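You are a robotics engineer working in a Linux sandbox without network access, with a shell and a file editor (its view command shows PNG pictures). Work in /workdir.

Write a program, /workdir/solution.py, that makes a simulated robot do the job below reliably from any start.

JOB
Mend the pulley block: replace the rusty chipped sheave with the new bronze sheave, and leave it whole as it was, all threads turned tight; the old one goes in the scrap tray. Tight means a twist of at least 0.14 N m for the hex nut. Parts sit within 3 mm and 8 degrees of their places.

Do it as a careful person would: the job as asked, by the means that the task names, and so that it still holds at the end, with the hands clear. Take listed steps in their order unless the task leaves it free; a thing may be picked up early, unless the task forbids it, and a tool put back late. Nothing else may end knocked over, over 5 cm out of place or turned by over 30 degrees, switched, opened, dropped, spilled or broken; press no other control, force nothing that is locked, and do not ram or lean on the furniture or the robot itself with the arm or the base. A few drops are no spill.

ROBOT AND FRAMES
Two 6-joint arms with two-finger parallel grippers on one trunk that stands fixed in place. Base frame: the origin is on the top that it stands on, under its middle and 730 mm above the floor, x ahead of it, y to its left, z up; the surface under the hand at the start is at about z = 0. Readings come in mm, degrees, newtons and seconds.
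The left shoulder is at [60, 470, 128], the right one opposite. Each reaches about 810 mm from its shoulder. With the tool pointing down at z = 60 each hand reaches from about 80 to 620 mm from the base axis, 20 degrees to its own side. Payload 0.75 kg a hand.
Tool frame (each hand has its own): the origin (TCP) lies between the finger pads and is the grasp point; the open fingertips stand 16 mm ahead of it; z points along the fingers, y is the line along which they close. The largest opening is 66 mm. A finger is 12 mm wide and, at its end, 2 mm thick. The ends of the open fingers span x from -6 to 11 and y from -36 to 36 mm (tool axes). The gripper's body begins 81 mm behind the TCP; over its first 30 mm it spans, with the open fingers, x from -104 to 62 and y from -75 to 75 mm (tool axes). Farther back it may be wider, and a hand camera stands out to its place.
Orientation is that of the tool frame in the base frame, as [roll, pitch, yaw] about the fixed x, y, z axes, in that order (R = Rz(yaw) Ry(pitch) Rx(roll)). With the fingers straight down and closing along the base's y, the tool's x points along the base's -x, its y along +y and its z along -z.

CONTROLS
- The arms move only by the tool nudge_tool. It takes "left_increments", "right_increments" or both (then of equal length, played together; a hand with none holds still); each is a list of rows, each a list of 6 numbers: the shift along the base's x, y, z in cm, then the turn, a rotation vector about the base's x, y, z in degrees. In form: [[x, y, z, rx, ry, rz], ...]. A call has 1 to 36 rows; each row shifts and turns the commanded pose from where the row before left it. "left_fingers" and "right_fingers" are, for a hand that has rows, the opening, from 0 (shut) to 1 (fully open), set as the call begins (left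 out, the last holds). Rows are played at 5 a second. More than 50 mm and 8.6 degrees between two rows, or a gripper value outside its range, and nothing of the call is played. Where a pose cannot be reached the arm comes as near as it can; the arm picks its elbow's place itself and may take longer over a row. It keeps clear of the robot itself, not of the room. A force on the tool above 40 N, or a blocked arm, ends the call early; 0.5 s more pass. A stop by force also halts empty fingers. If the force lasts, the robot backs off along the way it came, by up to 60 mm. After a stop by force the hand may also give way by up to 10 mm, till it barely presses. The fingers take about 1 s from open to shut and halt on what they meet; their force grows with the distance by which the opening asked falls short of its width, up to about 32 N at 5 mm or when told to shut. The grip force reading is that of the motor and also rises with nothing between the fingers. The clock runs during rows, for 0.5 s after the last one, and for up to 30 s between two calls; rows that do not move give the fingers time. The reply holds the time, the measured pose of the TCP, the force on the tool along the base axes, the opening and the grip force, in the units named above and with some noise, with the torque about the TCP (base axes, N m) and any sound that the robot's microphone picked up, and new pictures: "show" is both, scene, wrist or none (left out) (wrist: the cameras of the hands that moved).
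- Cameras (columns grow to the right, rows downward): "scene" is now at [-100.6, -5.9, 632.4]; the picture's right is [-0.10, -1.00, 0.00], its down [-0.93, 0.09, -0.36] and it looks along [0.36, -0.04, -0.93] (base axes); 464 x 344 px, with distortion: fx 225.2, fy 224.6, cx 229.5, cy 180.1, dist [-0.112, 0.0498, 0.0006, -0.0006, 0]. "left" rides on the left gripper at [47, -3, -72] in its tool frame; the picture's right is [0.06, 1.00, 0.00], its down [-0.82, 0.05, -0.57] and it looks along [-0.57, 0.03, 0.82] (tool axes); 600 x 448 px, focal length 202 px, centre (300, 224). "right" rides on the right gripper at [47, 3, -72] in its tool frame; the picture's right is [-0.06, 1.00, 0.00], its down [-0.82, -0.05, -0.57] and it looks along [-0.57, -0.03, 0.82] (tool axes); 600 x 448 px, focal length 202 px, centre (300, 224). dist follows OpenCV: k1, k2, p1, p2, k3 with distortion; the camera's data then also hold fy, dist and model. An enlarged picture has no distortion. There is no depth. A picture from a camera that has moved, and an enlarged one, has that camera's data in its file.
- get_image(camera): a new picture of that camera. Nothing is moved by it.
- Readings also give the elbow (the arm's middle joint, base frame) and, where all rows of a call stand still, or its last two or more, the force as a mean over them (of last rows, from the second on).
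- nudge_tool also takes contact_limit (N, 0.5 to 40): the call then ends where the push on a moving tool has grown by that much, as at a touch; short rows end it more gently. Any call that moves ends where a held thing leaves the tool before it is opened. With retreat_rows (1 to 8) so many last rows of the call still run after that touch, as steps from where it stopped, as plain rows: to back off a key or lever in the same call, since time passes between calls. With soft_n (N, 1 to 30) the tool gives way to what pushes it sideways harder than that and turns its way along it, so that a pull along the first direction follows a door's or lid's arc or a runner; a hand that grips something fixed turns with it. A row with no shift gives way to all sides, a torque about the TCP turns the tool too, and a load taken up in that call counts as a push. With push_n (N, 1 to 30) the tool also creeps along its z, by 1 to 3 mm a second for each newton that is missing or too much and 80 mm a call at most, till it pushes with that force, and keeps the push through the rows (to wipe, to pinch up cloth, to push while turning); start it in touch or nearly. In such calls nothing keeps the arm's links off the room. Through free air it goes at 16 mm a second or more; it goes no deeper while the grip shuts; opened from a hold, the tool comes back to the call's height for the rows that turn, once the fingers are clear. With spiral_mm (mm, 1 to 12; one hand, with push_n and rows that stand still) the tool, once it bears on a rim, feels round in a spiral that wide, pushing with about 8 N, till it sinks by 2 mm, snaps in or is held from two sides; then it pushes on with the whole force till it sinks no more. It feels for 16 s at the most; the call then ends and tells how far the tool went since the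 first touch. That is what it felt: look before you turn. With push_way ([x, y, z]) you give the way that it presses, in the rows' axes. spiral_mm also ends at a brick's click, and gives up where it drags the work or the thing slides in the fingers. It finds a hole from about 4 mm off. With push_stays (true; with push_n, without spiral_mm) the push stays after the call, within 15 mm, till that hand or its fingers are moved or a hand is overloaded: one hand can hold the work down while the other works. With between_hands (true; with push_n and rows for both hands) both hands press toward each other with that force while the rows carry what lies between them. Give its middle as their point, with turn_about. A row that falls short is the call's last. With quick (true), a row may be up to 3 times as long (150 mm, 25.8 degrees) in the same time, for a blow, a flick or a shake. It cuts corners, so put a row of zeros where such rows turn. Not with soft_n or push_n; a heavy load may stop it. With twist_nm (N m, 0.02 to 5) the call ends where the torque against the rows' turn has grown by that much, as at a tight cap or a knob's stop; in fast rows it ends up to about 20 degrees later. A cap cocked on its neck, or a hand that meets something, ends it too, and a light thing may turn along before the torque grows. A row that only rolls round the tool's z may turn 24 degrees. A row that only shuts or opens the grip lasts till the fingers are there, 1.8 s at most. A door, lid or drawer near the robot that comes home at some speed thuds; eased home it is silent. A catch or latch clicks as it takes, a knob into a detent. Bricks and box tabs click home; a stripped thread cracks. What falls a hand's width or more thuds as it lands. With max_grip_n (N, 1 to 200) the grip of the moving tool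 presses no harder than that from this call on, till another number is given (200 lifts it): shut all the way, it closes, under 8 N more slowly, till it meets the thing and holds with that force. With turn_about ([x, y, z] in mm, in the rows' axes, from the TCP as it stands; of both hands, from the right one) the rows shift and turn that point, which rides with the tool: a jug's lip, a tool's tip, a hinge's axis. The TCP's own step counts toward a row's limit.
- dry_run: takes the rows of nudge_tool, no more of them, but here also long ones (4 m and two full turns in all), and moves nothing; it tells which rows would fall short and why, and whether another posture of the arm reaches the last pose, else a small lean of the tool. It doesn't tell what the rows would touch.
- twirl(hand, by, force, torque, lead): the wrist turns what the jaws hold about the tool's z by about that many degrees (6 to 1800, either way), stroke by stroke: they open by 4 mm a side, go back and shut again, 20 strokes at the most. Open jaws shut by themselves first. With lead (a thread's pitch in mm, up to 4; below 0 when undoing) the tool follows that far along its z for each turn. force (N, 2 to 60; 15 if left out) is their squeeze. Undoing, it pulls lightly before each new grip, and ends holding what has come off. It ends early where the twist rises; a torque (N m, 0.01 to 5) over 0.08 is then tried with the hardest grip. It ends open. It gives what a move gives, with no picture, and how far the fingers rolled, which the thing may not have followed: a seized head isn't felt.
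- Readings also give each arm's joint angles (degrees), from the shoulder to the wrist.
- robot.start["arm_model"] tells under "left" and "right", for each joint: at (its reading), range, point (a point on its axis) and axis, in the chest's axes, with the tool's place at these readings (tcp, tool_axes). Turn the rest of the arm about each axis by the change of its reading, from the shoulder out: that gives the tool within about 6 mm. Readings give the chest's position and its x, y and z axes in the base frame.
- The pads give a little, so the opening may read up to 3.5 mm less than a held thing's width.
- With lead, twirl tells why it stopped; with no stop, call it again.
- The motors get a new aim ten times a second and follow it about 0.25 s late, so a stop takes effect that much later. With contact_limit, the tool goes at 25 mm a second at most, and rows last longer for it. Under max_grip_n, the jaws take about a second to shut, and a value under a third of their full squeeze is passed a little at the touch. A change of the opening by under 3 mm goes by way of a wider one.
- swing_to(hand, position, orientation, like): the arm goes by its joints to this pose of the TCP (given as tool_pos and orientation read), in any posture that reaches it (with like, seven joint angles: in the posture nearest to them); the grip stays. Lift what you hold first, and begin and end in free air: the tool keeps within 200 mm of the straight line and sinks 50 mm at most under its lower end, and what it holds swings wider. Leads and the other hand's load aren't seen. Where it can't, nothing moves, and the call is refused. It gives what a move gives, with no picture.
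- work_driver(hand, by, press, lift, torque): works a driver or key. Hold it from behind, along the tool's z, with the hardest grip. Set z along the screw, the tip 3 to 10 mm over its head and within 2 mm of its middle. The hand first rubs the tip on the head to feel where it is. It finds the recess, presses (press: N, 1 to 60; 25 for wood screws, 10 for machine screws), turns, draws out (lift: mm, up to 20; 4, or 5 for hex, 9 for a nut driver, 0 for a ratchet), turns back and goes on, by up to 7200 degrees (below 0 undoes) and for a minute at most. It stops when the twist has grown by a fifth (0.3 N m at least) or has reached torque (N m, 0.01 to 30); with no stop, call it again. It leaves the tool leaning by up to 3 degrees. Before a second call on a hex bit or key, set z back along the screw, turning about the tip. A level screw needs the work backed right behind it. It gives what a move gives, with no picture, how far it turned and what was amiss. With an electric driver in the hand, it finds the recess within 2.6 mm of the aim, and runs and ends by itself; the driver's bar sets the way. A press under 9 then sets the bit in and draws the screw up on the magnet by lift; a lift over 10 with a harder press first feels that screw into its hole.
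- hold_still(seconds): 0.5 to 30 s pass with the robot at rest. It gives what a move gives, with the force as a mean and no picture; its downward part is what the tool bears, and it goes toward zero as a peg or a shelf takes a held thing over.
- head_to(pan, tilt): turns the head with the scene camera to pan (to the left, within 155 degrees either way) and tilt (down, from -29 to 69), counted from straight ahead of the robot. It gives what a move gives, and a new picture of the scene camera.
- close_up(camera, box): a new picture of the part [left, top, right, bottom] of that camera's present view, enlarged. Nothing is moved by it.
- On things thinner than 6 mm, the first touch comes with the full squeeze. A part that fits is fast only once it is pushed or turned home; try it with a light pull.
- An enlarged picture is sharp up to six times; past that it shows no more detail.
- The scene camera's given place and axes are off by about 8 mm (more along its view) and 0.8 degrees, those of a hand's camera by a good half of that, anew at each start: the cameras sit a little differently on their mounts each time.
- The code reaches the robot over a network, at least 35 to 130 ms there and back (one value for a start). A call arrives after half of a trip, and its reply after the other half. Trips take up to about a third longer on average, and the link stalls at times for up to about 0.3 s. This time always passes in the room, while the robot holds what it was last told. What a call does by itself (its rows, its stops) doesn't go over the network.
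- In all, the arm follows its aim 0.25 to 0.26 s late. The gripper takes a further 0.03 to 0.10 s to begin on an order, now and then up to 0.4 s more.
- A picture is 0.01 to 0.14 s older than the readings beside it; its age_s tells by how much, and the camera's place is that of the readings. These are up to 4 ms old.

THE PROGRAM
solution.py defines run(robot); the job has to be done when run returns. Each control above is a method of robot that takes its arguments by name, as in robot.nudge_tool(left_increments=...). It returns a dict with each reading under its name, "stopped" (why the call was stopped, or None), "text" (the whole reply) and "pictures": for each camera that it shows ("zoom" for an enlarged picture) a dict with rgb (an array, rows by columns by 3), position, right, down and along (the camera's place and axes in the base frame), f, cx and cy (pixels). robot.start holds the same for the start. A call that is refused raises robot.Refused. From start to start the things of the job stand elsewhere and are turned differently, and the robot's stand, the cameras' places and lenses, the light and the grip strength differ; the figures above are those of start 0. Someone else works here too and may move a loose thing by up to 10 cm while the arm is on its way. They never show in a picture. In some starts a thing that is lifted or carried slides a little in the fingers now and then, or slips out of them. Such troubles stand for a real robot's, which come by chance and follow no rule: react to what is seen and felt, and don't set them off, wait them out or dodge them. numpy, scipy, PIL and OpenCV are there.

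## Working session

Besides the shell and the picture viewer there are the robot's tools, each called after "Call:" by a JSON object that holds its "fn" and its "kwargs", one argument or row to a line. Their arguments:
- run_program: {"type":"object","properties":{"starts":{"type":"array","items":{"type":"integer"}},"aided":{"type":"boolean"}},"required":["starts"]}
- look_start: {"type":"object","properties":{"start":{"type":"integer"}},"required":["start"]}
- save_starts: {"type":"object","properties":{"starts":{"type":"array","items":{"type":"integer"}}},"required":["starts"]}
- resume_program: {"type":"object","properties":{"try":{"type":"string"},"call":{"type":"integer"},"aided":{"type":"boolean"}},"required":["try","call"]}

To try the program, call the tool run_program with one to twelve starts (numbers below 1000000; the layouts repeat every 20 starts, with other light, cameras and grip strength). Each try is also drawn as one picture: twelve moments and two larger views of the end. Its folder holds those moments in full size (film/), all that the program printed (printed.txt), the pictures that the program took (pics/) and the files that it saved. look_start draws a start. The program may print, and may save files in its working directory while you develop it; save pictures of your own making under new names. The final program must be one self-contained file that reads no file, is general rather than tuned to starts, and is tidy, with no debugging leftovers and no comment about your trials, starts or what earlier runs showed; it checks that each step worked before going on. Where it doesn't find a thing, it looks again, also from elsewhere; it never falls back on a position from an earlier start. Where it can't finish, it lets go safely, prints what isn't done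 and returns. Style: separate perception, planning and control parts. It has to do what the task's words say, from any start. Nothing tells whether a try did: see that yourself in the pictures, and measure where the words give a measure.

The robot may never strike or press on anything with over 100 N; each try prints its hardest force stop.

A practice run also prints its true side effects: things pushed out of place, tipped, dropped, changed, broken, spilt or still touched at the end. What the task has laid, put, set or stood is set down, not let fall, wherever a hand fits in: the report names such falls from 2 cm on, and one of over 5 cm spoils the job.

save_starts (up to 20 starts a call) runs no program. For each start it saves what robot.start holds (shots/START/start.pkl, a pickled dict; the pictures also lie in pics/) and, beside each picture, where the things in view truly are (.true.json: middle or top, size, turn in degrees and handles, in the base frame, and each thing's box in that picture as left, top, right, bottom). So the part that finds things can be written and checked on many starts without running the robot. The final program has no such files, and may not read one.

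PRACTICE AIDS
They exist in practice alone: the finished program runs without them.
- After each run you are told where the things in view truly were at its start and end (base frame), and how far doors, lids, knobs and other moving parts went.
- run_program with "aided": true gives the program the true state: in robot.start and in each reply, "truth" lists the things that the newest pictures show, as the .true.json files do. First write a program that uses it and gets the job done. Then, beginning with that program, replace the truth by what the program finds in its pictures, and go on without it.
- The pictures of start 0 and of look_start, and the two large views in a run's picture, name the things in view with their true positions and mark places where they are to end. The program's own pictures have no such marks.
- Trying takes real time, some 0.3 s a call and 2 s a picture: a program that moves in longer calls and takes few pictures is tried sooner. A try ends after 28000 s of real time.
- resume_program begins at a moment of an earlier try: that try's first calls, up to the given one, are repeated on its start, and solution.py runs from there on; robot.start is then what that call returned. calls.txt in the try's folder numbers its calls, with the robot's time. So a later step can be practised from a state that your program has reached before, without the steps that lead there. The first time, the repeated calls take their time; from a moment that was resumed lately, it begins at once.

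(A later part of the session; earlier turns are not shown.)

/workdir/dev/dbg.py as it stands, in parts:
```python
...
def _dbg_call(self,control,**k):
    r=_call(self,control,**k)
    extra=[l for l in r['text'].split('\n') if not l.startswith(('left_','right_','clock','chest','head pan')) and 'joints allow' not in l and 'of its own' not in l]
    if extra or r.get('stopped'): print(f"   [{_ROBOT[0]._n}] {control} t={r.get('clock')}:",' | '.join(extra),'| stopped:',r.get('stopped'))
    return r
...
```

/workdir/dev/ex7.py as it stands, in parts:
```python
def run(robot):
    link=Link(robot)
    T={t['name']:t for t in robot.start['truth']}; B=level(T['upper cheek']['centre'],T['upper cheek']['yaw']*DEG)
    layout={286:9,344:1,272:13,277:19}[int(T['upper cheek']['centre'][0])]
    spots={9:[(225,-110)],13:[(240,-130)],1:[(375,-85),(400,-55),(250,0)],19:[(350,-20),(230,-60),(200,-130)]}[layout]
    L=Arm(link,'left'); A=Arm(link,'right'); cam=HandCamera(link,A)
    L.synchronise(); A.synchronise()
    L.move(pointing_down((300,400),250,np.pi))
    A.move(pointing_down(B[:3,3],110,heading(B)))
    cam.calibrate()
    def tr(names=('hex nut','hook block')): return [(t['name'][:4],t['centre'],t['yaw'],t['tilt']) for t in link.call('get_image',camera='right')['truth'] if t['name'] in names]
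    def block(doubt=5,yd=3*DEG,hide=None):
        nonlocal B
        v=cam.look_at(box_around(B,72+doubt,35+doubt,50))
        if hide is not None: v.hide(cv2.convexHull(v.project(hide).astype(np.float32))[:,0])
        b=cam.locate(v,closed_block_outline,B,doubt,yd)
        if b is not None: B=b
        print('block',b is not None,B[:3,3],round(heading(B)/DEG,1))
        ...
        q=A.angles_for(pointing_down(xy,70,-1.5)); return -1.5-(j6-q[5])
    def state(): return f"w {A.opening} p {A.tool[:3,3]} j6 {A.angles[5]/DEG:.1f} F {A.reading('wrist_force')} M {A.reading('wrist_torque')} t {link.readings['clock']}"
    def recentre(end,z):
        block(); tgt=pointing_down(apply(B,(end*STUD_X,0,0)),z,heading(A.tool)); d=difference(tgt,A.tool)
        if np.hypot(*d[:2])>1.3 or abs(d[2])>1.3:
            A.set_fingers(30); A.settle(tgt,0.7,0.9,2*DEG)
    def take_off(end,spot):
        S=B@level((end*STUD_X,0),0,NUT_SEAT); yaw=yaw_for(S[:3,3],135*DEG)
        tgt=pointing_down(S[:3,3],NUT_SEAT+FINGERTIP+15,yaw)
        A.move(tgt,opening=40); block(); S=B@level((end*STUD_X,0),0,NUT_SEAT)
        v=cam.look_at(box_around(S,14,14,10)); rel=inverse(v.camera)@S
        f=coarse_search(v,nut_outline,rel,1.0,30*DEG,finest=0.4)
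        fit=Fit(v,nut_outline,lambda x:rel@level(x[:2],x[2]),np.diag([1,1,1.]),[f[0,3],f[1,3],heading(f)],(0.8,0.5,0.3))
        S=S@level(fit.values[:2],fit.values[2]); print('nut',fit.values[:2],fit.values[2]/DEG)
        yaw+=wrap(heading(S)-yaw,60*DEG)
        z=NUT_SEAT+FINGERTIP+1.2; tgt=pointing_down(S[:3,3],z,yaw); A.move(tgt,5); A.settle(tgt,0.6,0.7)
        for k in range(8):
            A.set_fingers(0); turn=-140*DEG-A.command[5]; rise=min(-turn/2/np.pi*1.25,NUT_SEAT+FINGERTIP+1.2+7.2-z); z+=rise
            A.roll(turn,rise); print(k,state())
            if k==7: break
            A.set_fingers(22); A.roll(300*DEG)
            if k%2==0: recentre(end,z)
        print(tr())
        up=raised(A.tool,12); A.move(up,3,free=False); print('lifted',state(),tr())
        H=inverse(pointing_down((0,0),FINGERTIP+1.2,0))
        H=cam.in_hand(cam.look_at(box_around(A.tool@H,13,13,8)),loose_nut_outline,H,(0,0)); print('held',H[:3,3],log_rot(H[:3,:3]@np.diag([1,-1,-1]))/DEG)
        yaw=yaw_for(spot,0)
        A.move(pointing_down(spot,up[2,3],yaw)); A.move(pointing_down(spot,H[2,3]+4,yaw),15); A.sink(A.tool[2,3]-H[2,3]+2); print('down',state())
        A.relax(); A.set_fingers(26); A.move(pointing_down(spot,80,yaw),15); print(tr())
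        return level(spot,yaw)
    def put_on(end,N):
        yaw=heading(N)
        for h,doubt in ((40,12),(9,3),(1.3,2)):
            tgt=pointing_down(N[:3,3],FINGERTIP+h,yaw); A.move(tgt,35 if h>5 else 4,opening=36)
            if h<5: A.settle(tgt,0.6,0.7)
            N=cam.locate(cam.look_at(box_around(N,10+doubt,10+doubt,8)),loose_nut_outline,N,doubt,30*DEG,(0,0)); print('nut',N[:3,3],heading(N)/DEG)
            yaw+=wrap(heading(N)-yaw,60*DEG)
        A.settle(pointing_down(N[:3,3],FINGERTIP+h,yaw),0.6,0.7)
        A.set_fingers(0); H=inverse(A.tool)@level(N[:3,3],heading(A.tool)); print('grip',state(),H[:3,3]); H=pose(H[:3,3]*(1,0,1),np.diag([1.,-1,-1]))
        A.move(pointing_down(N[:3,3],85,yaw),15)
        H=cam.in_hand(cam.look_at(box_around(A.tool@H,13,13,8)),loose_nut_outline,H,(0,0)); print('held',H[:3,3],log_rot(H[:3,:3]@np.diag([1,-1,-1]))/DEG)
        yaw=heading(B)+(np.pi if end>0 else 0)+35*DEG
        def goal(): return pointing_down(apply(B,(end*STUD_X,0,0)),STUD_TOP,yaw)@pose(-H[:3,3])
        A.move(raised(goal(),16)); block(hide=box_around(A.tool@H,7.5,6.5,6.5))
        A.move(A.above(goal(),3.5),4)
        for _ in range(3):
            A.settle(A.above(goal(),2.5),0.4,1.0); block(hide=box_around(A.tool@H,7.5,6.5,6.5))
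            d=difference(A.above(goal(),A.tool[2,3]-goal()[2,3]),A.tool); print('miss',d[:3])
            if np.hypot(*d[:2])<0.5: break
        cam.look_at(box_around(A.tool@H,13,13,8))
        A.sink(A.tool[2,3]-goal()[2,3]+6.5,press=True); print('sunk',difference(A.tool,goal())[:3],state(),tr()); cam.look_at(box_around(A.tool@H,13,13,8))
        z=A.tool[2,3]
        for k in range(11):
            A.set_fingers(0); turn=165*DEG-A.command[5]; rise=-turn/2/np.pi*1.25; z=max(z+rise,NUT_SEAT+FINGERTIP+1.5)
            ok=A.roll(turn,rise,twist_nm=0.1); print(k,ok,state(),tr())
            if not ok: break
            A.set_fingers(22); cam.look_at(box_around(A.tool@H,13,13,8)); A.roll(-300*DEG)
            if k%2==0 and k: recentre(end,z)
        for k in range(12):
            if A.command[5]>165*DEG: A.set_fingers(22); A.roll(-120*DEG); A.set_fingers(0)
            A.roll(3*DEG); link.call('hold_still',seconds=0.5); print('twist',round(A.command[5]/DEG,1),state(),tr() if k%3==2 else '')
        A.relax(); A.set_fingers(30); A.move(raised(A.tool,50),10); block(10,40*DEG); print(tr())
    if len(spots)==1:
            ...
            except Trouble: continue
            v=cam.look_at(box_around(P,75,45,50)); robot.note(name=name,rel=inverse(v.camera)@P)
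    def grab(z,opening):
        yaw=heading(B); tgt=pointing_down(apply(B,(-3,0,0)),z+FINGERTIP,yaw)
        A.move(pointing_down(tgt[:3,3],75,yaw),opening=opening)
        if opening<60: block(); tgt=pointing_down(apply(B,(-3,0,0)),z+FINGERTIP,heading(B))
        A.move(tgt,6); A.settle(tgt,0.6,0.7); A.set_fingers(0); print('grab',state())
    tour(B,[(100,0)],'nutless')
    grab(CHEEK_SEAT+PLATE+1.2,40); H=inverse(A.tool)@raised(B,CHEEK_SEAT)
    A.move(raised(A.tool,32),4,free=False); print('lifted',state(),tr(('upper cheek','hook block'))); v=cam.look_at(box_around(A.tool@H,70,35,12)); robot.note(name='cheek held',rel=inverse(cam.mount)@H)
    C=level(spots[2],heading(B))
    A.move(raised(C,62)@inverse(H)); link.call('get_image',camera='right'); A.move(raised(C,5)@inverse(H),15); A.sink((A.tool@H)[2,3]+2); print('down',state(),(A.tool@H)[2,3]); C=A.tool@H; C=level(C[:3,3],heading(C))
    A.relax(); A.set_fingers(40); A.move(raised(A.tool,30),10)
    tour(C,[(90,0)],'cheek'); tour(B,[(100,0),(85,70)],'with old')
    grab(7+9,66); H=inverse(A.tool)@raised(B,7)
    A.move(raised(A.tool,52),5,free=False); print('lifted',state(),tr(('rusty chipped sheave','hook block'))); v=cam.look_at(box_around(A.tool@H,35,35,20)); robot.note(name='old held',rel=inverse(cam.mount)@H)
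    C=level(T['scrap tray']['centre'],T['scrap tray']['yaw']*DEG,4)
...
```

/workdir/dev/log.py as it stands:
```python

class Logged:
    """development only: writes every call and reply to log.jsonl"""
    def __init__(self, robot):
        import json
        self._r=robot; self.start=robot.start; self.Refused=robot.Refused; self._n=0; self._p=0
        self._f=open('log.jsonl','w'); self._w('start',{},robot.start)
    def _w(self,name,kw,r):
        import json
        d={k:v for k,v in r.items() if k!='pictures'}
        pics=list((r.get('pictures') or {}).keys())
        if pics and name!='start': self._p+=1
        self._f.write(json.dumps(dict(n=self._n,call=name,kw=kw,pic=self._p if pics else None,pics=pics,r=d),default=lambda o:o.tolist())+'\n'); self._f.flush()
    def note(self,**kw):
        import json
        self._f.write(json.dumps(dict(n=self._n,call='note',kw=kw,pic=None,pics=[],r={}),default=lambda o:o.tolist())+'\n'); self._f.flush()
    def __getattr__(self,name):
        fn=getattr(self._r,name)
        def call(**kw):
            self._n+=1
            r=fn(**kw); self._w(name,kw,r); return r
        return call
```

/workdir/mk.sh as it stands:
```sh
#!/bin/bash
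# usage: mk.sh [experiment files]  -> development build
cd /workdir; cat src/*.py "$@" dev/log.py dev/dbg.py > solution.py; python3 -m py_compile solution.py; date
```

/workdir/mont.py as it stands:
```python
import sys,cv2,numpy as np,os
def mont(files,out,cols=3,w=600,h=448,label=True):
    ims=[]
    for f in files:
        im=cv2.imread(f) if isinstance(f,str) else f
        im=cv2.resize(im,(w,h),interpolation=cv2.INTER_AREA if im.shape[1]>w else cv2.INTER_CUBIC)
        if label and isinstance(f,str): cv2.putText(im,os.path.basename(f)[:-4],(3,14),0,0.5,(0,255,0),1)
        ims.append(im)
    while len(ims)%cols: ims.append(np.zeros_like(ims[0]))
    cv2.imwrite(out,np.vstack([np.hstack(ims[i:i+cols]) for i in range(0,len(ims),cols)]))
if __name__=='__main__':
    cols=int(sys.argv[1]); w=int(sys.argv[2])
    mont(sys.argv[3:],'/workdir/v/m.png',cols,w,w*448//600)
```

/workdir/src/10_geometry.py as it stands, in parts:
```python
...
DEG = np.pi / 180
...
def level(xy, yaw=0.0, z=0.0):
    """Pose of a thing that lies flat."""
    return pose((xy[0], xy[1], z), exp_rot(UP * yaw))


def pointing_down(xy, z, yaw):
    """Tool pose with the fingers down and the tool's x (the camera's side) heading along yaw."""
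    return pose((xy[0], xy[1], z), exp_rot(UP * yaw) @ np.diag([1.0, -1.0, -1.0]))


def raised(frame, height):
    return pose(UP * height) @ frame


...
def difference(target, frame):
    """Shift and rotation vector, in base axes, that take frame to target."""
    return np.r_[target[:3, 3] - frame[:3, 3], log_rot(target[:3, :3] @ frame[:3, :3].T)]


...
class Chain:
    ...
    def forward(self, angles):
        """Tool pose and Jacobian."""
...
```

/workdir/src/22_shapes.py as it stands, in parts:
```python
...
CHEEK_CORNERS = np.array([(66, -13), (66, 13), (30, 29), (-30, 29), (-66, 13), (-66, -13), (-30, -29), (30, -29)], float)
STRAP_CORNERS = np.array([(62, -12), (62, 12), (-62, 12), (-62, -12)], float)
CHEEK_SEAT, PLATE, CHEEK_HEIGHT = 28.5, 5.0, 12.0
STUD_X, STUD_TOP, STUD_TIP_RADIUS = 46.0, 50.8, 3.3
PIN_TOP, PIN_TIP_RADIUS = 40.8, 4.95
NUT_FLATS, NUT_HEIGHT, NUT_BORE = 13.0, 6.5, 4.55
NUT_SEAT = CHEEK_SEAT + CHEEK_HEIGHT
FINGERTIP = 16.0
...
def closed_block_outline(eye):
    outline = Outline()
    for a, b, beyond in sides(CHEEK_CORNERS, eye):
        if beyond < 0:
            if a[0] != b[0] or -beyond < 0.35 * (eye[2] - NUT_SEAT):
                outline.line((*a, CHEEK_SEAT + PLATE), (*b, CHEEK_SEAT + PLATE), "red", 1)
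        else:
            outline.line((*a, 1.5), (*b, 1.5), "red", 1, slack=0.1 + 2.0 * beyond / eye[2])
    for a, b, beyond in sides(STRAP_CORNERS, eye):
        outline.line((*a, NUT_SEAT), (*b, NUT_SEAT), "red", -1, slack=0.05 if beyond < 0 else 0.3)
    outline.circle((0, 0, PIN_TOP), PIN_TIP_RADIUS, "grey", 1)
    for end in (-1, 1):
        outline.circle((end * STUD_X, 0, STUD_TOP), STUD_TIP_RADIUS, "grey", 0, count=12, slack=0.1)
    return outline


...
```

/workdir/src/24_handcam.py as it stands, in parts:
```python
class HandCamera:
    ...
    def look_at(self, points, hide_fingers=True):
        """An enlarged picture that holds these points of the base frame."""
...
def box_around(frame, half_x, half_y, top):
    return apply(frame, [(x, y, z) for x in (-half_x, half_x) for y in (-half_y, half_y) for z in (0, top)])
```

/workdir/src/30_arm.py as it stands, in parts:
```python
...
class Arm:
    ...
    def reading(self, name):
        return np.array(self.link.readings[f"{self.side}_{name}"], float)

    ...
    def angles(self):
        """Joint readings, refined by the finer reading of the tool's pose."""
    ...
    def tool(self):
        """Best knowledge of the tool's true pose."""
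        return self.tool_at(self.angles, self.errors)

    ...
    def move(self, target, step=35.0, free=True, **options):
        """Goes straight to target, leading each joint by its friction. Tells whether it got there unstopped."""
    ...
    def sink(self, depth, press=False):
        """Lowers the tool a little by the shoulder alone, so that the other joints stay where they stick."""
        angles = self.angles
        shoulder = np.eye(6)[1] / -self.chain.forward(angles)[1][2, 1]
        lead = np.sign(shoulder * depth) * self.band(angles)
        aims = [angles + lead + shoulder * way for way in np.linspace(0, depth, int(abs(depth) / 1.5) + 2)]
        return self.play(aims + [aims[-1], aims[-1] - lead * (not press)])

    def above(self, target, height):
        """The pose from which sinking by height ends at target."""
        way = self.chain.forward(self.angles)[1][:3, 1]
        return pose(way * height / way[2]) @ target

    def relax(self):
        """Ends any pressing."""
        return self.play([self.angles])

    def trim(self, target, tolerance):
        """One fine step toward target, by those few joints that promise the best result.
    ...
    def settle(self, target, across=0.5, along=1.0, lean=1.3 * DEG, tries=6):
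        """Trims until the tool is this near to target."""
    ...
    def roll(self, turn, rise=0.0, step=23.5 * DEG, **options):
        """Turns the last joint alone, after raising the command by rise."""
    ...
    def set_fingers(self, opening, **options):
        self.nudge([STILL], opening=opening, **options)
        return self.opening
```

```bash
cd /workdir; python3 - <<'E'
s=open('src/22_shapes.py').read()
s=s.replace("[(62, -12), (62, 12), (-62, 12), (-62, -12)], float)","[(61.75, -11.9), (61.75, 11.9), (-61.75, 11.9), (-61.75, -11.9)])")
s=s.replace("46.0, 50.8, 3.3","46.0, 50.4, 3.27").replace("40.8, 4.95","39.85, 4.93").replace("13.0, 6.5, 4.55","13.1, 6.5, 4.3")
s=s.replace("NUT_SEAT = ","PLATE_EDGE, STRAP_EDGE = 4.1, 11.5  # heights at which the cheek's rounded edges show\nNUT_SEAT = ",1)
s=s.replace("(*a, CHEEK_SEAT + PLATE), (*b, CHEEK_SEAT + PLATE)","(*a, CHEEK_SEAT + PLATE_EDGE), (*b, CHEEK_SEAT + PLATE_EDGE)")
s=s.replace("(*a, NUT_SEAT), (*b, NUT_SEAT)","(*a, CHEEK_SEAT + STRAP_EDGE), (*b, CHEEK_SEAT + STRAP_EDGE)").replace("(*a, 1.5), (*b, 1.5)","(*a, 2.5), (*b, 2.5)")
open('src/22_shapes.py','w').write(s)
s=open('dev/ex7.py').read()
s=s.replace("344:1,","218:3,").replace("1:[(375,-85),(400,-55),(250,0)]","3:[(280,-90),(280,-10),(330,-90)]").replace("19:[(350,-20),(230,-60),(200,-130)]","19:[(350,-20),(200,-20),(215,-110)]")
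a=s.index("        z=NUT_SEAT+FINGERTIP+1.2; tgt"); b=s.index("        print(tr())\n        up=")
s=s[:a]+'''        z=NUT_SEAT+FINGERTIP+2.2; tgt=pointing_down(S[:3,3],z,yaw); A.move(tgt,5); A.settle(tgt,0.7,1.5)
        A.set_fingers(19); A.sink(A.tool[2,3]-NUT_SEAT-FINGERTIP+2.5); print('TOUCH strap',A.tool[2,3]-NUT_SEAT,state()); A.set_fingers(30); A.move(tgt,5); A.settle(tgt,0.6,0.7)
        A.set_fingers(0)
        for k in range(8):
            A.roll(-(0.7 if k<5 else 3)*DEG); print('first',round(A.command[5]/DEG,1),state())
        for k in range(8):
            w=A.set_fingers(0); turn=-140*DEG-A.command[5]; rise=min(-turn/2/np.pi*1.25,NUT_SEAT+FINGERTIP+1.2+7.2-z); z+=rise
            A.roll(turn,rise); print(k,w,state())
            if k==7: break
            A.set_fingers(22); A.roll(300*DEG)
            if k%3==0: recentre(end,z)
'''+s[b:]
s=s.replace("M {A.reading('wrist_torque')}","M {A.reading('wrist_torque')@A.chain.forward(A.angles)[0][:3,2]:.3f}")
s=s.replace('''        A.settle(pointing_down(N[:3,3],FINGERTIP+h,yaw),0.6,0.7)
''','''        A.sink(A.tool[2,3]-FINGERTIP+2.5); print('TOUCH table',A.tool[2,3],state()); A.move(tgt,4)
        A.settle(pointing_down(N[:3,3],FINGERTIP+h,yaw),0.6,0.7)
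''')
a=s.index("        A.move(A.above(goal(),3.5),4)"); b=s.index("        A.relax(); A.set_fingers(30); A.move(raised(A.tool,50),10)")
s=s[:a]+'''        A.move(A.above(goal(),4),4)
        for _ in range(8):
            block(hide=box_around(A.tool@H,7.5,6.5,6.5))
            gap=A.tool[2,3]-goal()[2,3]; d=difference(A.above(goal(),gap),A.tool); print('miss',d[:3],gap)
            if np.hypot(*d[:2])<0.5 and gap<7: break
            A.trim(A.above(goal(),np.clip(gap,3,5)),np.r_[0.3,0.3,1.5,[1.5*DEG]*3])
        cam.look_at(box_around(A.tool@H,13,13,8))
        A.sink(A.tool[2,3]-goal()[2,3]+5.5,press=True); print('sunk',difference(A.tool,goal())[:3],state(),tr()); cam.look_at(box_around(A.tool@H,13,13,8))
        z=A.tool[2,3]; total=0
        for k in range(13):
            A.set_fingers(0); turn=165*DEG-A.command[5]; rise=max(-turn/2/np.pi*1.25,NUT_SEAT+FINGERTIP+2.2-z); z+=rise; q=A.angles[5]
            ok=A.roll(turn,rise,23.5*DEG if total+turn<5*2*np.pi else 8*DEG,twist_nm=0.13); total+=A.angles[5]-q; print(k,ok,round(total/2/np.pi,2),state(),tr())
            if not ok and total>5*2*np.pi: break
            if k==0: A.relax()
            A.set_fingers(22); A.roll(-60*DEG*int((A.command[5]/DEG+150)/60)-1e-3)
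            if k%3==1: recentre(end,z)
            cam.look_at(box_around(B@level((end*STUD_X,0),0,NUT_SEAT),14,14,14))
        for k in range(14):
            if A.command[5]>165*DEG: A.set_fingers(22); A.roll(-120*DEG); A.set_fingers(0)
            if k==6: A.sink(8,press=True)
            A.roll(1.5*DEG); print('twist',round(A.command[5]/DEG,1),state(),tr() if k%2 else '')
'''+s[b:]
s=s.replace("grab(CHEEK_SEAT+PLATE+1.2,40)","grab(CHEEK_SEAT+PLATE+1.8,40)")
s=s.replace("(t['name'][:4],t['centre'],t['yaw'],t['tilt'])","(t['name'][:2],*map(int,t['centre']),int(t['yaw']),t['tilt'])")
open('dev/ex8.py','w').write(s)
s=open('dev/dbg.py').read()
s=s.replace("""    if extra or r.get('stopped'): print(f"   [{_ROBOT[0]._n}] {control} t={r.get('clock')}:",' | '.join(extra),'| stopped:',r.get('stopped'))""","""    if extra and extra!=['taken']: print(f"   [{_ROBOT[0]._n}] {control} t={r.get('clock')}:",' | '.join(extra).replace('; the commanded pose is now the measured one',''))""").replace("[-500:]","[-160:]")
open('dev/dbg.py','w').write(s)
E
./mk.sh dev/ex8.py
```

```text
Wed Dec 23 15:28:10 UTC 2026
```

Call:
{"fn": "run_program", "kwargs": {
  "starts": [9,13,3,19],
  "aided": true
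}}

```text
start 9: the program ran to its end; ended at 234 s after 156 calls; force stops 0; side effects: pb nut1 is still touched; picture: runs/009_start9/film.png
truly, at the start (base frame, mm): hook block middle [302.0, -101.0, 26.0], turned -72.0 degrees; new bronze sheave middle [110.0, 154.0, 10.0], turned -43.0 degrees; upper cheek middle [286.0, -57.0, 35.0], turned -72.0 degrees; hex nut middle [272.0, -13.0, 44.0], turned -72.0 degrees; hex nut middle [300.0, -101.0, 44.0], turned -72.0 degrees; scrap top [242.0, -312.0, 4.0], turned -82.0 degrees; spanner middle [258.0, 67.0, 4.0], turned -6.0 degrees; scrap tray middle [242.0, -312.0, 13.0], turned -82.0 degrees; pulley block leaflet middle [582.0, -132.0, 133.0], turned -75.0 degrees
truly, at the end (base frame, mm): hook block middle [301.0, -102.0, 26.0], turned -73.0 degrees; new bronze sheave middle [110.0, 154.0, 10.0], turned -43.0 degrees; upper cheek middle [285.0, -58.0, 35.0], turned -73.0 degrees; hex nut middle [271.0, -14.0, 44.0], turned -73.0 degrees; hex nut middle [299.0, -102.0, 46.0], turned 163.0 degrees; rusty chipped sheave middle [285.0, -58.0, 17.0], turned -73.0 degrees; scrap top [242.0, -312.0, 4.0], turned -82.0 degrees; spanner middle [258.0, 67.0, 4.0], turned -6.0 degrees; scrap tray middle [242.0, -312.0, 13.0], turned -82.0 degrees; pulley block leaflet middle [582.0, -132.0, 133.0], turned -75.0 degrees; hank of rope middle [670.0, 330.0, 44.0], turned -78.0 degrees
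~~~~~~~~^^
Refused: the rows must be a list of 1 to 36 entries
cpu 6.4

start 13: the program ran to its end; ended at 220 s after 149 calls; force stops 0; side effects: pb nut1 is still touched; picture: runs/009_start13/film.png
truly, at the start (base frame, mm): hook block middle [308.0, -81.0, 26.0], turned -42.0 degrees; new bronze sheave middle [55.0, 229.0, 10.0], turned 142.0 degrees; upper cheek middle [272.0, -52.0, 35.0], turned -42.0 degrees; hex nut middle [238.0, -21.0, 44.0], turned -42.0 degrees; hex nut middle [306.0, -82.0, 44.0], turned -42.0 degrees; rusty chipped sheave middle [272.0, -52.0, 17.0], turned -42.0 degrees; scrap top [318.0, -283.0, 4.0], turned -92.0 degrees; spanner middle [359.0, 101.0, 4.0], turned -9.0 degrees; scrap tray middle [318.0, -283.0, 13.0], turned -92.0 degrees; pulley block leaflet middle [617.0, -109.0, 133.0], turned -99.0 degrees
truly, at the end (base frame, mm): hook block middle [310.0, -83.0, 26.0], turned -42.0 degrees; new bronze sheave middle [55.0, 229.0, 10.0], turned 142.0 degrees; upper cheek middle [274.0, -53.0, 35.0], turned -42.0 degrees; hex nut middle [239.0, -22.0, 44.0], turned -42.0 degrees; hex nut middle [308.0, -84.0, 46.0], turned 163.0 degrees; rusty chipped sheave middle [274.0, -53.0, 17.0], turned -42.0 degrees; scrap top [318.0, -283.0, 4.0], turned -92.0 degrees; spanner middle [359.0, 101.0, 4.0], turned -9.0 degrees; scrap tray middle [318.0, -283.0, 13.0], turned -92.0 degrees; pulley block leaflet middle [617.0, -109.0, 133.0], turned -99.0 degrees; hank of rope middle [670.0, 380.0, 44.0], turned -78.0 degrees
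~~~~~~~~^^
Refused: the rows must be a list of 1 to 36 entries
cpu 6.8

start 3: the program ran to its end; ended at 323 s after 196 calls; force stops 0; side effects: none; picture: runs/009_start3/film.png
truly, at the start (base frame, mm): hook block middle [218.0, -81.0, 26.0], turned -92.0 degrees; new bronze sheave middle [270.0, 229.0, 10.0], turned -125.0 degrees; upper cheek middle [218.0, -35.0, 35.0], turned -92.0 degrees; hex nut middle [220.0, 11.0, 44.0], turned -92.0 degrees; hex nut middle [216.0, -81.0, 44.0], turned -92.0 degrees; rusty chipped sheave middle [218.0, -35.0, 17.0], turned -92.0 degrees; scrap top [355.0, -228.0, 4.0], turned -82.0 degrees; spanner middle [340.0, 72.0, 4.0], turned 5.0 degrees; scrap tray middle [355.0, -228.0, 13.0], turned -82.0 degrees; pulley block leaflet middle [576.0, -107.0, 133.0], turned -81.0 degrees
truly, at the end (base frame, mm): hook block middle [216.0, -90.0, 26.0], turned -88.0 degrees; new bronze sheave middle [270.0, 229.0, 10.0], turned -125.0 degrees; upper cheek middle [326.0, -89.0, 6.0], turned -92.0 degrees; hex nut middle [277.0, -9.0, 3.0], turned -24.0 degrees; hex nut middle [278.0, -87.0, 3.0], turned -28.0 degrees; rusty chipped sheave middle [352.0, -229.0, 14.0], turned -79.0 degrees; scrap top [355.0, -228.0, 4.0], turned -82.0 degrees; scrap tray middle [355.0, -228.0, 13.0], turned -82.0 degrees; spanner middle [340.0, 72.0, 4.0], turned 5.0 degrees; hank of rope middle [670.0, 380.0, 44.0], turned -78.0 degrees; pulley block leaflet middle [576.0, -107.0, 133.0], turned -81.0 degrees
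, -84, 26, -90, 0), ('ru', 216, -39, 64, -92, 1)]
down w 55.1 p [ 353.24 -227.71   30.55] j6 -59.1 F [-3.6 -1.8  0.6] M 0.004 t 301.9 5.099832217179081
cpu 6.9

start 19: the program ran to its end; ended at 332 s after 205 calls; force stops 0; side effects: none; picture: runs/009_start19/film.png
truly, at the start (base frame, mm): hook block middle [308.0, -54.0, 26.0], turned -52.0 degrees; new bronze sheave middle [95.0, 61.0, 10.0], turned -60.0 degrees; upper cheek middle [277.0, -18.0, 35.0], turned -52.0 degrees; hex nut middle [249.0, 17.0, 44.0], turned -52.0 degrees; hex nut middle [306.0, -55.0, 44.0], turned -52.0 degrees; scrap top [280.0, -298.0, 4.0], turned -106.0 degrees; scrap tray middle [280.0, -298.0, 13.0], turned -106.0 degrees; spanner middle [301.0, 91.0, 4.0], turned -1.0 degrees; pulley block leaflet middle [579.0, -14.0, 133.0], turned -79.0 degrees
truly, at the end (base frame, mm): hook block middle [307.0, -56.0, 26.0], turned -52.0 degrees; new bronze sheave middle [95.0, 61.0, 10.0], turned -60.0 degrees; upper cheek middle [215.0, -113.0, 6.0], turned -53.0 degrees; hex nut middle [201.0, -24.0, 3.0], turned 41.0 degrees; hex nut middle [349.0, -25.0, 3.0], turned 25.0 degrees; rusty chipped sheave middle [279.0, -302.0, 14.0], turned -106.0 degrees; scrap top [280.0, -298.0, 4.0], turned -106.0 degrees; scrap tray middle [280.0, -298.0, 13.0], turned -106.0 degrees; spanner middle [301.0, 91.0, 4.0], turned -1.0 degrees; hank of rope middle [670.0, 380.0, 44.0], turned -78.0 degrees
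, -56, 26, -52, 0), ('ru', 276, -20, 63, -52, 1)]
down w 55.2 p [ 281.04 -295.67   29.61] j6 -36.9 F [-1.1 -1.6  2.2] M 0.056 t 311.7 4.435143409785457
cpu 6.9
```

```bash
cd /workdir; for r in 9 13 3 19; do grep -h -e TOUCH -e ^held -e ^sunk -e ^down -e ^grab runs/009_start$r/out.txt | cut -c1-125 | sed 's/p \[[^]]*\]//; s/j6 [^ ]*//' ; echo; done; grep -h ^first runs/009_start{9,19}/out.txt | sed 's/p \[[^]]*\]//; s/F \[[^]]*\]//; s/ t .*//; s/first//' | paste - - - - ; for r in 9 13; do sed -n '/^miss/,$p' runs/009_start$r/out.txt | grep -v -e ' fit ' -e ^block -e '^  File' -e '^    ' | cut -c1-200; done
```

```text
TOUCH strap 16.15126135774667 w 19.0   F [1.2 2.5 5.5] M -0.026 t 27.9
held [ 0.16 -0.02 17.69] [-0.05  0.16  0.36]
down w 11.9   F [1.3 2.1 0.5] M 0.004 t 145.0
TOUCH table 16.4861767137001 w 36.0   F [-1.5 -3.9 -0.3] M 0.025 t 157.4
held [ 0.03 -0.04 17.54] [0.16 0.08 0.07]
sunk [-0.25  0.17 -2.58] w 11.9   F [-2.1 -3.7  6.8] M -0.033 t 177.0 [('ho', 301, -102, 26

TOUCH strap 16.70698200743128 w 18.7   F [-0.8 -0.2  3.1] M -0.007 t 26.9
held [ 0.35 -0.05 16.79] [ 0.02 -0.86  0.29]
down w 12.0   F [0.2 1.3 2.3] M 0.046 t 126.7
TOUCH table 16.85163414622581 w 36.0   F [0.  0.8 3.2] M 0.023 t 139.2
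held [ 0.37 -0.04 16.75] [0.25 0.16 0.19]
sunk [ 0.48  0.48 -2.42] w 12.0   F [-5.2 -7.   5.3] M 0.037 t 162.0 [('ho', 309, -82, 26, -42

TOUCH strap 16.719300005727945 w 19.1   F [-1.4 -4.8 -1.4] M -0.017 t 26.7
held [-0.8  -0.06 17.17] [-0.36  0.41  0.86]
down w 11.9   F [-0.3 -2.9  0.6] M 0.012 t 124.7
TOUCH strap 16.543560808697833 w 19.1   F [-1.8 -6.6 -1.2] M -0.044 t 145.0
held [-0.09 -0.08 17.34] [0.14 0.49 1.08]
down w 11.9   F [-0.1 -1.2  0. ] M -0.002 t 247.8
grab w 23.8   F [3.9 8.9 1.7] M 0.006 t 258.5
down w 23.8   F [-4.8 -5.2 -4.6] M 0.005 t 268.0 0.9538131655692759
grab w 55.1   F [0.2 2.8 1.1] M -0.020 t 290.3
down w 55.1   F [-3.6 -1.8  0.6] M 0.004 t 301.9 5.099832217179081

TOUCH strap 16.71418215242045 w 19.2   F [-2.3 -4.5 -0.4] M -0.003 t 28.8
held [ 0.23 -0.03 16.62] [-0.51 -1.33  0.41]
down w 12.0   F [2.2 4.5 1. ] M -0.011 t 131.6
TOUCH strap 16.32749320621202 w 19.2   F [ 0.  -0.3  0.5] M 0.015 t 148.0
held [-0.5  -0.04 16.7 ] [-0.23 -0.39  0.45]
down w 12.0   F [-0.4 -1.5 -0.1] M 0.021 t 253.2
grab w 23.6   F [-2.6 -3.5  0.3] M 0.007 t 264.9
down w 23.6   F [-0.8 -0.6 -2.8] M -0.027 t 274.0 0.48949383377774325
grab w 55.2   F [-1.5 -2.2  0.3] M 0.046 t 300.7
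down w 55.2   F [-1.1 -1.6  2.2] M 0.056 t 311.7 4.435143409785457

 159.0 w 11.9  j6 159.6  M 0.039	 158.3 w 11.9  j6 159.0  M 0.094	 157.6 w 11.9  j6 158.1  M 0.116	 156.9 w 11.9  j6 157.6  M 0.082
 156.2 w 11.9  j6 156.9  M 0.101	 153.2 w 11.9  j6 153.8  M 0.018	 150.2 w 11.9  j6 150.3  M 0.022	 147.2 w 11.9  j6 147.1  M 0.041
 139.2 w 12.0  j6 139.5  M 0.041	 138.5 w 12.0  j6 138.9  M 0.116	 137.8 w 12.0  j6 138.2  M 0.095	 137.1 w 12.0  j6 137.6  M 0.104
 136.4 w 12.0  j6 136.8  M 0.118	 133.4 w 12.0  j6 133.7  M 0.071	 130.4 w 12.0  j6 130.8  M 0.058	 127.4 w 12.0  j6 127.6  M 0.067
 149.4 w 12.0  j6 149.8  M 0.096	 148.7 w 12.0  j6 149.4  M 0.140	 148.0 w 12.0  j6 148.6  M 0.117	 147.3 w 12.0  j6 148.1  M 0.122
 146.6 w 12.0  j6 146.8  M 0.069	 143.6 w 12.0  j6 144.3  M 0.095	 140.6 w 12.0  j6 141.0  M 0.089	 137.6 w 12.0  j6 138.2  M 0.068
miss [-0.99 -0.71  0.  ] 4.864798907606286
   [105] r trim err [1.2 1.2 0.8] [ 0.2 -0.1 -0. ] dq [-0.  -0.  -0.2  0.1  0.1 -0.1] sag [ 0.3 -0.1  0.2 -0.1  0.   0.4]
miss [-1.   -0.88  0.  ] 5.5011606034053955
   [107] r trim err [0.3 0.2 0.7] [-0.   0.2 -0.3] dq [-0.  -0.  -0.   0.2  0.4  0.1] sag [ 0.3 -0.1  0.2 -0.1  0.   0.4]
miss [ 0.06 -0.32  0.  ] 5.704476771152073
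sunk [-0.25  0.17 -2.58] w 11.9 p [ 299.67 -104.47   65.35] j6 94.9 F [-2.1 -3.7  6.8] M -0.033 t 177.0 [('ho', 301, -102, 26, -72, 0), ('he', 271, -14, 44, -72, 0), ('he', 299, -102, 51, -67, 0)]
0 True 0.19 w 11.9 p [ 299.63 -104.47   65.17] j6 164.3 F [-4.4 -6.4  3.6] M -0.028 t 179.4 [('ho', 301, -102, 26, -72, 0), ('he', 271, -14, 44, -72, 0), ('he', 299, -102, 51, -137, 0)]
1 True 1.02 w 11.9 p [ 299.74 -103.88   64.97] j6 164.0 F [1.8 1.  0.3] M 0.020 t 188.7 [('ho', 301, -102, 26, -72, 0), ('he', 271, -14, 44, -72, 0), ('he', 299, -102, 50, -77, 0)]
2 True 1.86 w 11.9 p [ 299.47 -104.92   64.22] j6 164.1 F [2.5 2.5 0.2] M 0.029 t 197.6 [('ho', 301, -102, 26, -72, 0), ('he', 271, -14, 44, -72, 0), ('he', 299, -102, 49, -17, 0)]
3 True 2.69 w 11.9 p [ 299.34 -105.51   63.26] j6 164.0 F [ 0.1 -1.1  0. ] M -0.005 t 206.2 [('ho', 301, -102, 26, -73, 0), ('he', 271, -14, 44, -73, 0), ('he', 299, -102, 48, 43, 0)]
4 True 3.52 w 11.9 p [ 299.55 -104.75   62.6 ] j6 163.7 F [1.2 1.6 0.7] M -0.006 t 215.0 [('ho', 301, -102, 26, -73, 0), ('he', 271, -14, 44, -72, 0), ('he', 299, -102, 47, 104, 0)]
   [146] r trim err [ 0.9 -0.9  1.1] [-1.4  0.6  0.1] dq [-0.   0.1 -0.1 -0.   0.3  0.5] sag [ 0.3 -0.1  0.2  0.  -0.1  0.4]
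   [147] r trim err [ 0.   0.6 -0.5] [-1.3  0.8 -0. ] dq [ 0.1  0.3 -0.1  0.2 -0.2  0.2] sag [ 0.3 -0.1  0.2  0.1 -0.1  0.3]
5 True 4.35 w 11.9 p [ 299.05 -105.24   59.74] j6 164.2 F [3.5 4.1 0.4] M 0.006 t 229.2 [('ho', 301, -102, 26, -73, 0), ('he', 271, -14, 44, -73, 0), ('he', 299, -102, 46, 163, 0)]
Traceback (most recent call last):
Refused: the rows must be a list of 1 to 36 entries
cpu 6.4
miss [-0.71 -0.14  0.  ] 4.81084685148744
   [94] r trim err [0.5 0.1 0.3] [-0.1  0.  -0.1] dq [-0.  -0.  -0.1  0.1  0.1 -0.1] sag [ 0.1 -0.2  0.3 -0.   0.   0.1]
miss [-0.58 -0.1   0.  ] 5.158779539191784
   [96] r trim err [0.5 0.5 0.4] [0.2 0.1 0.1] dq [-0.1 -0.   0.   0.2 -0.1 -0.4] sag [ 0.1 -0.2  0.3 -0.1  0.1  0.3]
miss [-0.38 -0.48  0.  ] 5.380257615728468
   [98] r trim err [-0.4 -0.9  0.7] [-0.2  0.5 -0. ] dq [-0.  -0.  -0.   0.1  0.5  0.1] sag [ 0.1 -0.2  0.3 -0.1 -0.   0.3]
miss [0.31 0.68 0.  ] 5.528155363694964
   [100] r trim err [0.2 0.4 0.7] [ 0.1  0.1 -0.1] dq [ 0.1 -0.   0.  -0.2 -0.4  0.2] sag [ 0.1 -0.2  0.2 -0.   0.1  0.2]
miss [-0.13 -0.44  0.  ] 5.703090142184308
sunk [ 0.48  0.48 -2.42] w 12.0 p [302.87 -77.28  64.73] j6 64.0 F [-5.2 -7.   5.3] M 0.037 t 162.0 [('ho', 309, -82, 26, -42, 0), ('he', 239, -22, 44, -42, 0), ('he', 307, -83, 51, -36, 0)]
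0 True 0.28 w 12.0 p [302.47 -77.62  64.36] j6 164.2 F [-3.6 -7.8  6.5] M 0.020 t 164.6 [('ho', 309, -82, 26, -42, 0), ('he', 239, -22, 44, -42, 0), ('he', 307, -83, 51, -137, 0)]
1 True 1.11 w 12.0 p [302.67 -76.82  64.11] j6 164.2 F [-3.9 -5.3  0.8] M -0.010 t 174.0 [('ho', 309, -82, 26, -42, 0), ('he', 239, -22, 44, -42, 0), ('he', 307, -83, 50, -77, 0)]
2 True 1.94 w 12.0 p [302.66 -77.08  63.92] j6 164.2 F [1.7 2.6 2.4] M -0.002 t 182.8 [('ho', 309, -82, 26, -42, 0), ('he', 239, -22, 44, -42, 0), ('he', 308, -83, 49, -17, 0)]
3 True 2.78 w 12.0 p [302.72 -77.32  62.93] j6 164.2 F [0.1 2.7 0.3] M -0.014 t 191.6 [('ho', 309, -82, 26, -42, 0), ('he', 239, -22, 44, -41, 0), ('he', 308, -83, 48, 43, 0)]
4 True 3.61 w 12.0 p [303.03 -77.8   62.07] j6 164.0 F [ 0.5 -1.2  0.5] M -0.046 t 200.2 [('ho', 310, -82, 26, -41, 0), ('he', 239, -22, 44, -41, 0), ('he', 308, -83, 47, 103, 0)]
   [139] r trim err [-0.3 -0.9  0. ] [-1.   1.1 -0.3] dq [-0.   0.2  0.   0.4  0.   0.7] sag [ 0.1 -0.2  0.2  0.  -0.1 -0. ]
   [140] r trim err [ 0.1 -0.5  0.1] [-0.9  0.9  0. ] dq [ 0.   0.  -0.  -0.1 -0.1 -0.3] sag [ 0.1 -0.2  0.3  0.  -0.2  0. ]
5 True 4.44 w 12.0 p [302.83 -77.73  59.34] j6 164.1 F [ 1.9  2.7 -0.3] M -0.021 t 213.8 [('ho', 310, -82, 26, -42, 0), ('he', 239, -22, 44, -41, 0), ('he', 308, -83, 46, 163, 0)]
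Traceback (most recent call last):
Refused: the rows must be a list of 1 to 36 entries
cpu 6.8
```

```bash
cd /workdir; python3 mont.py 4 480 $(ls runs/009_start19/pics/*zoom.png | tail -12)
```

```text
(no output)
```

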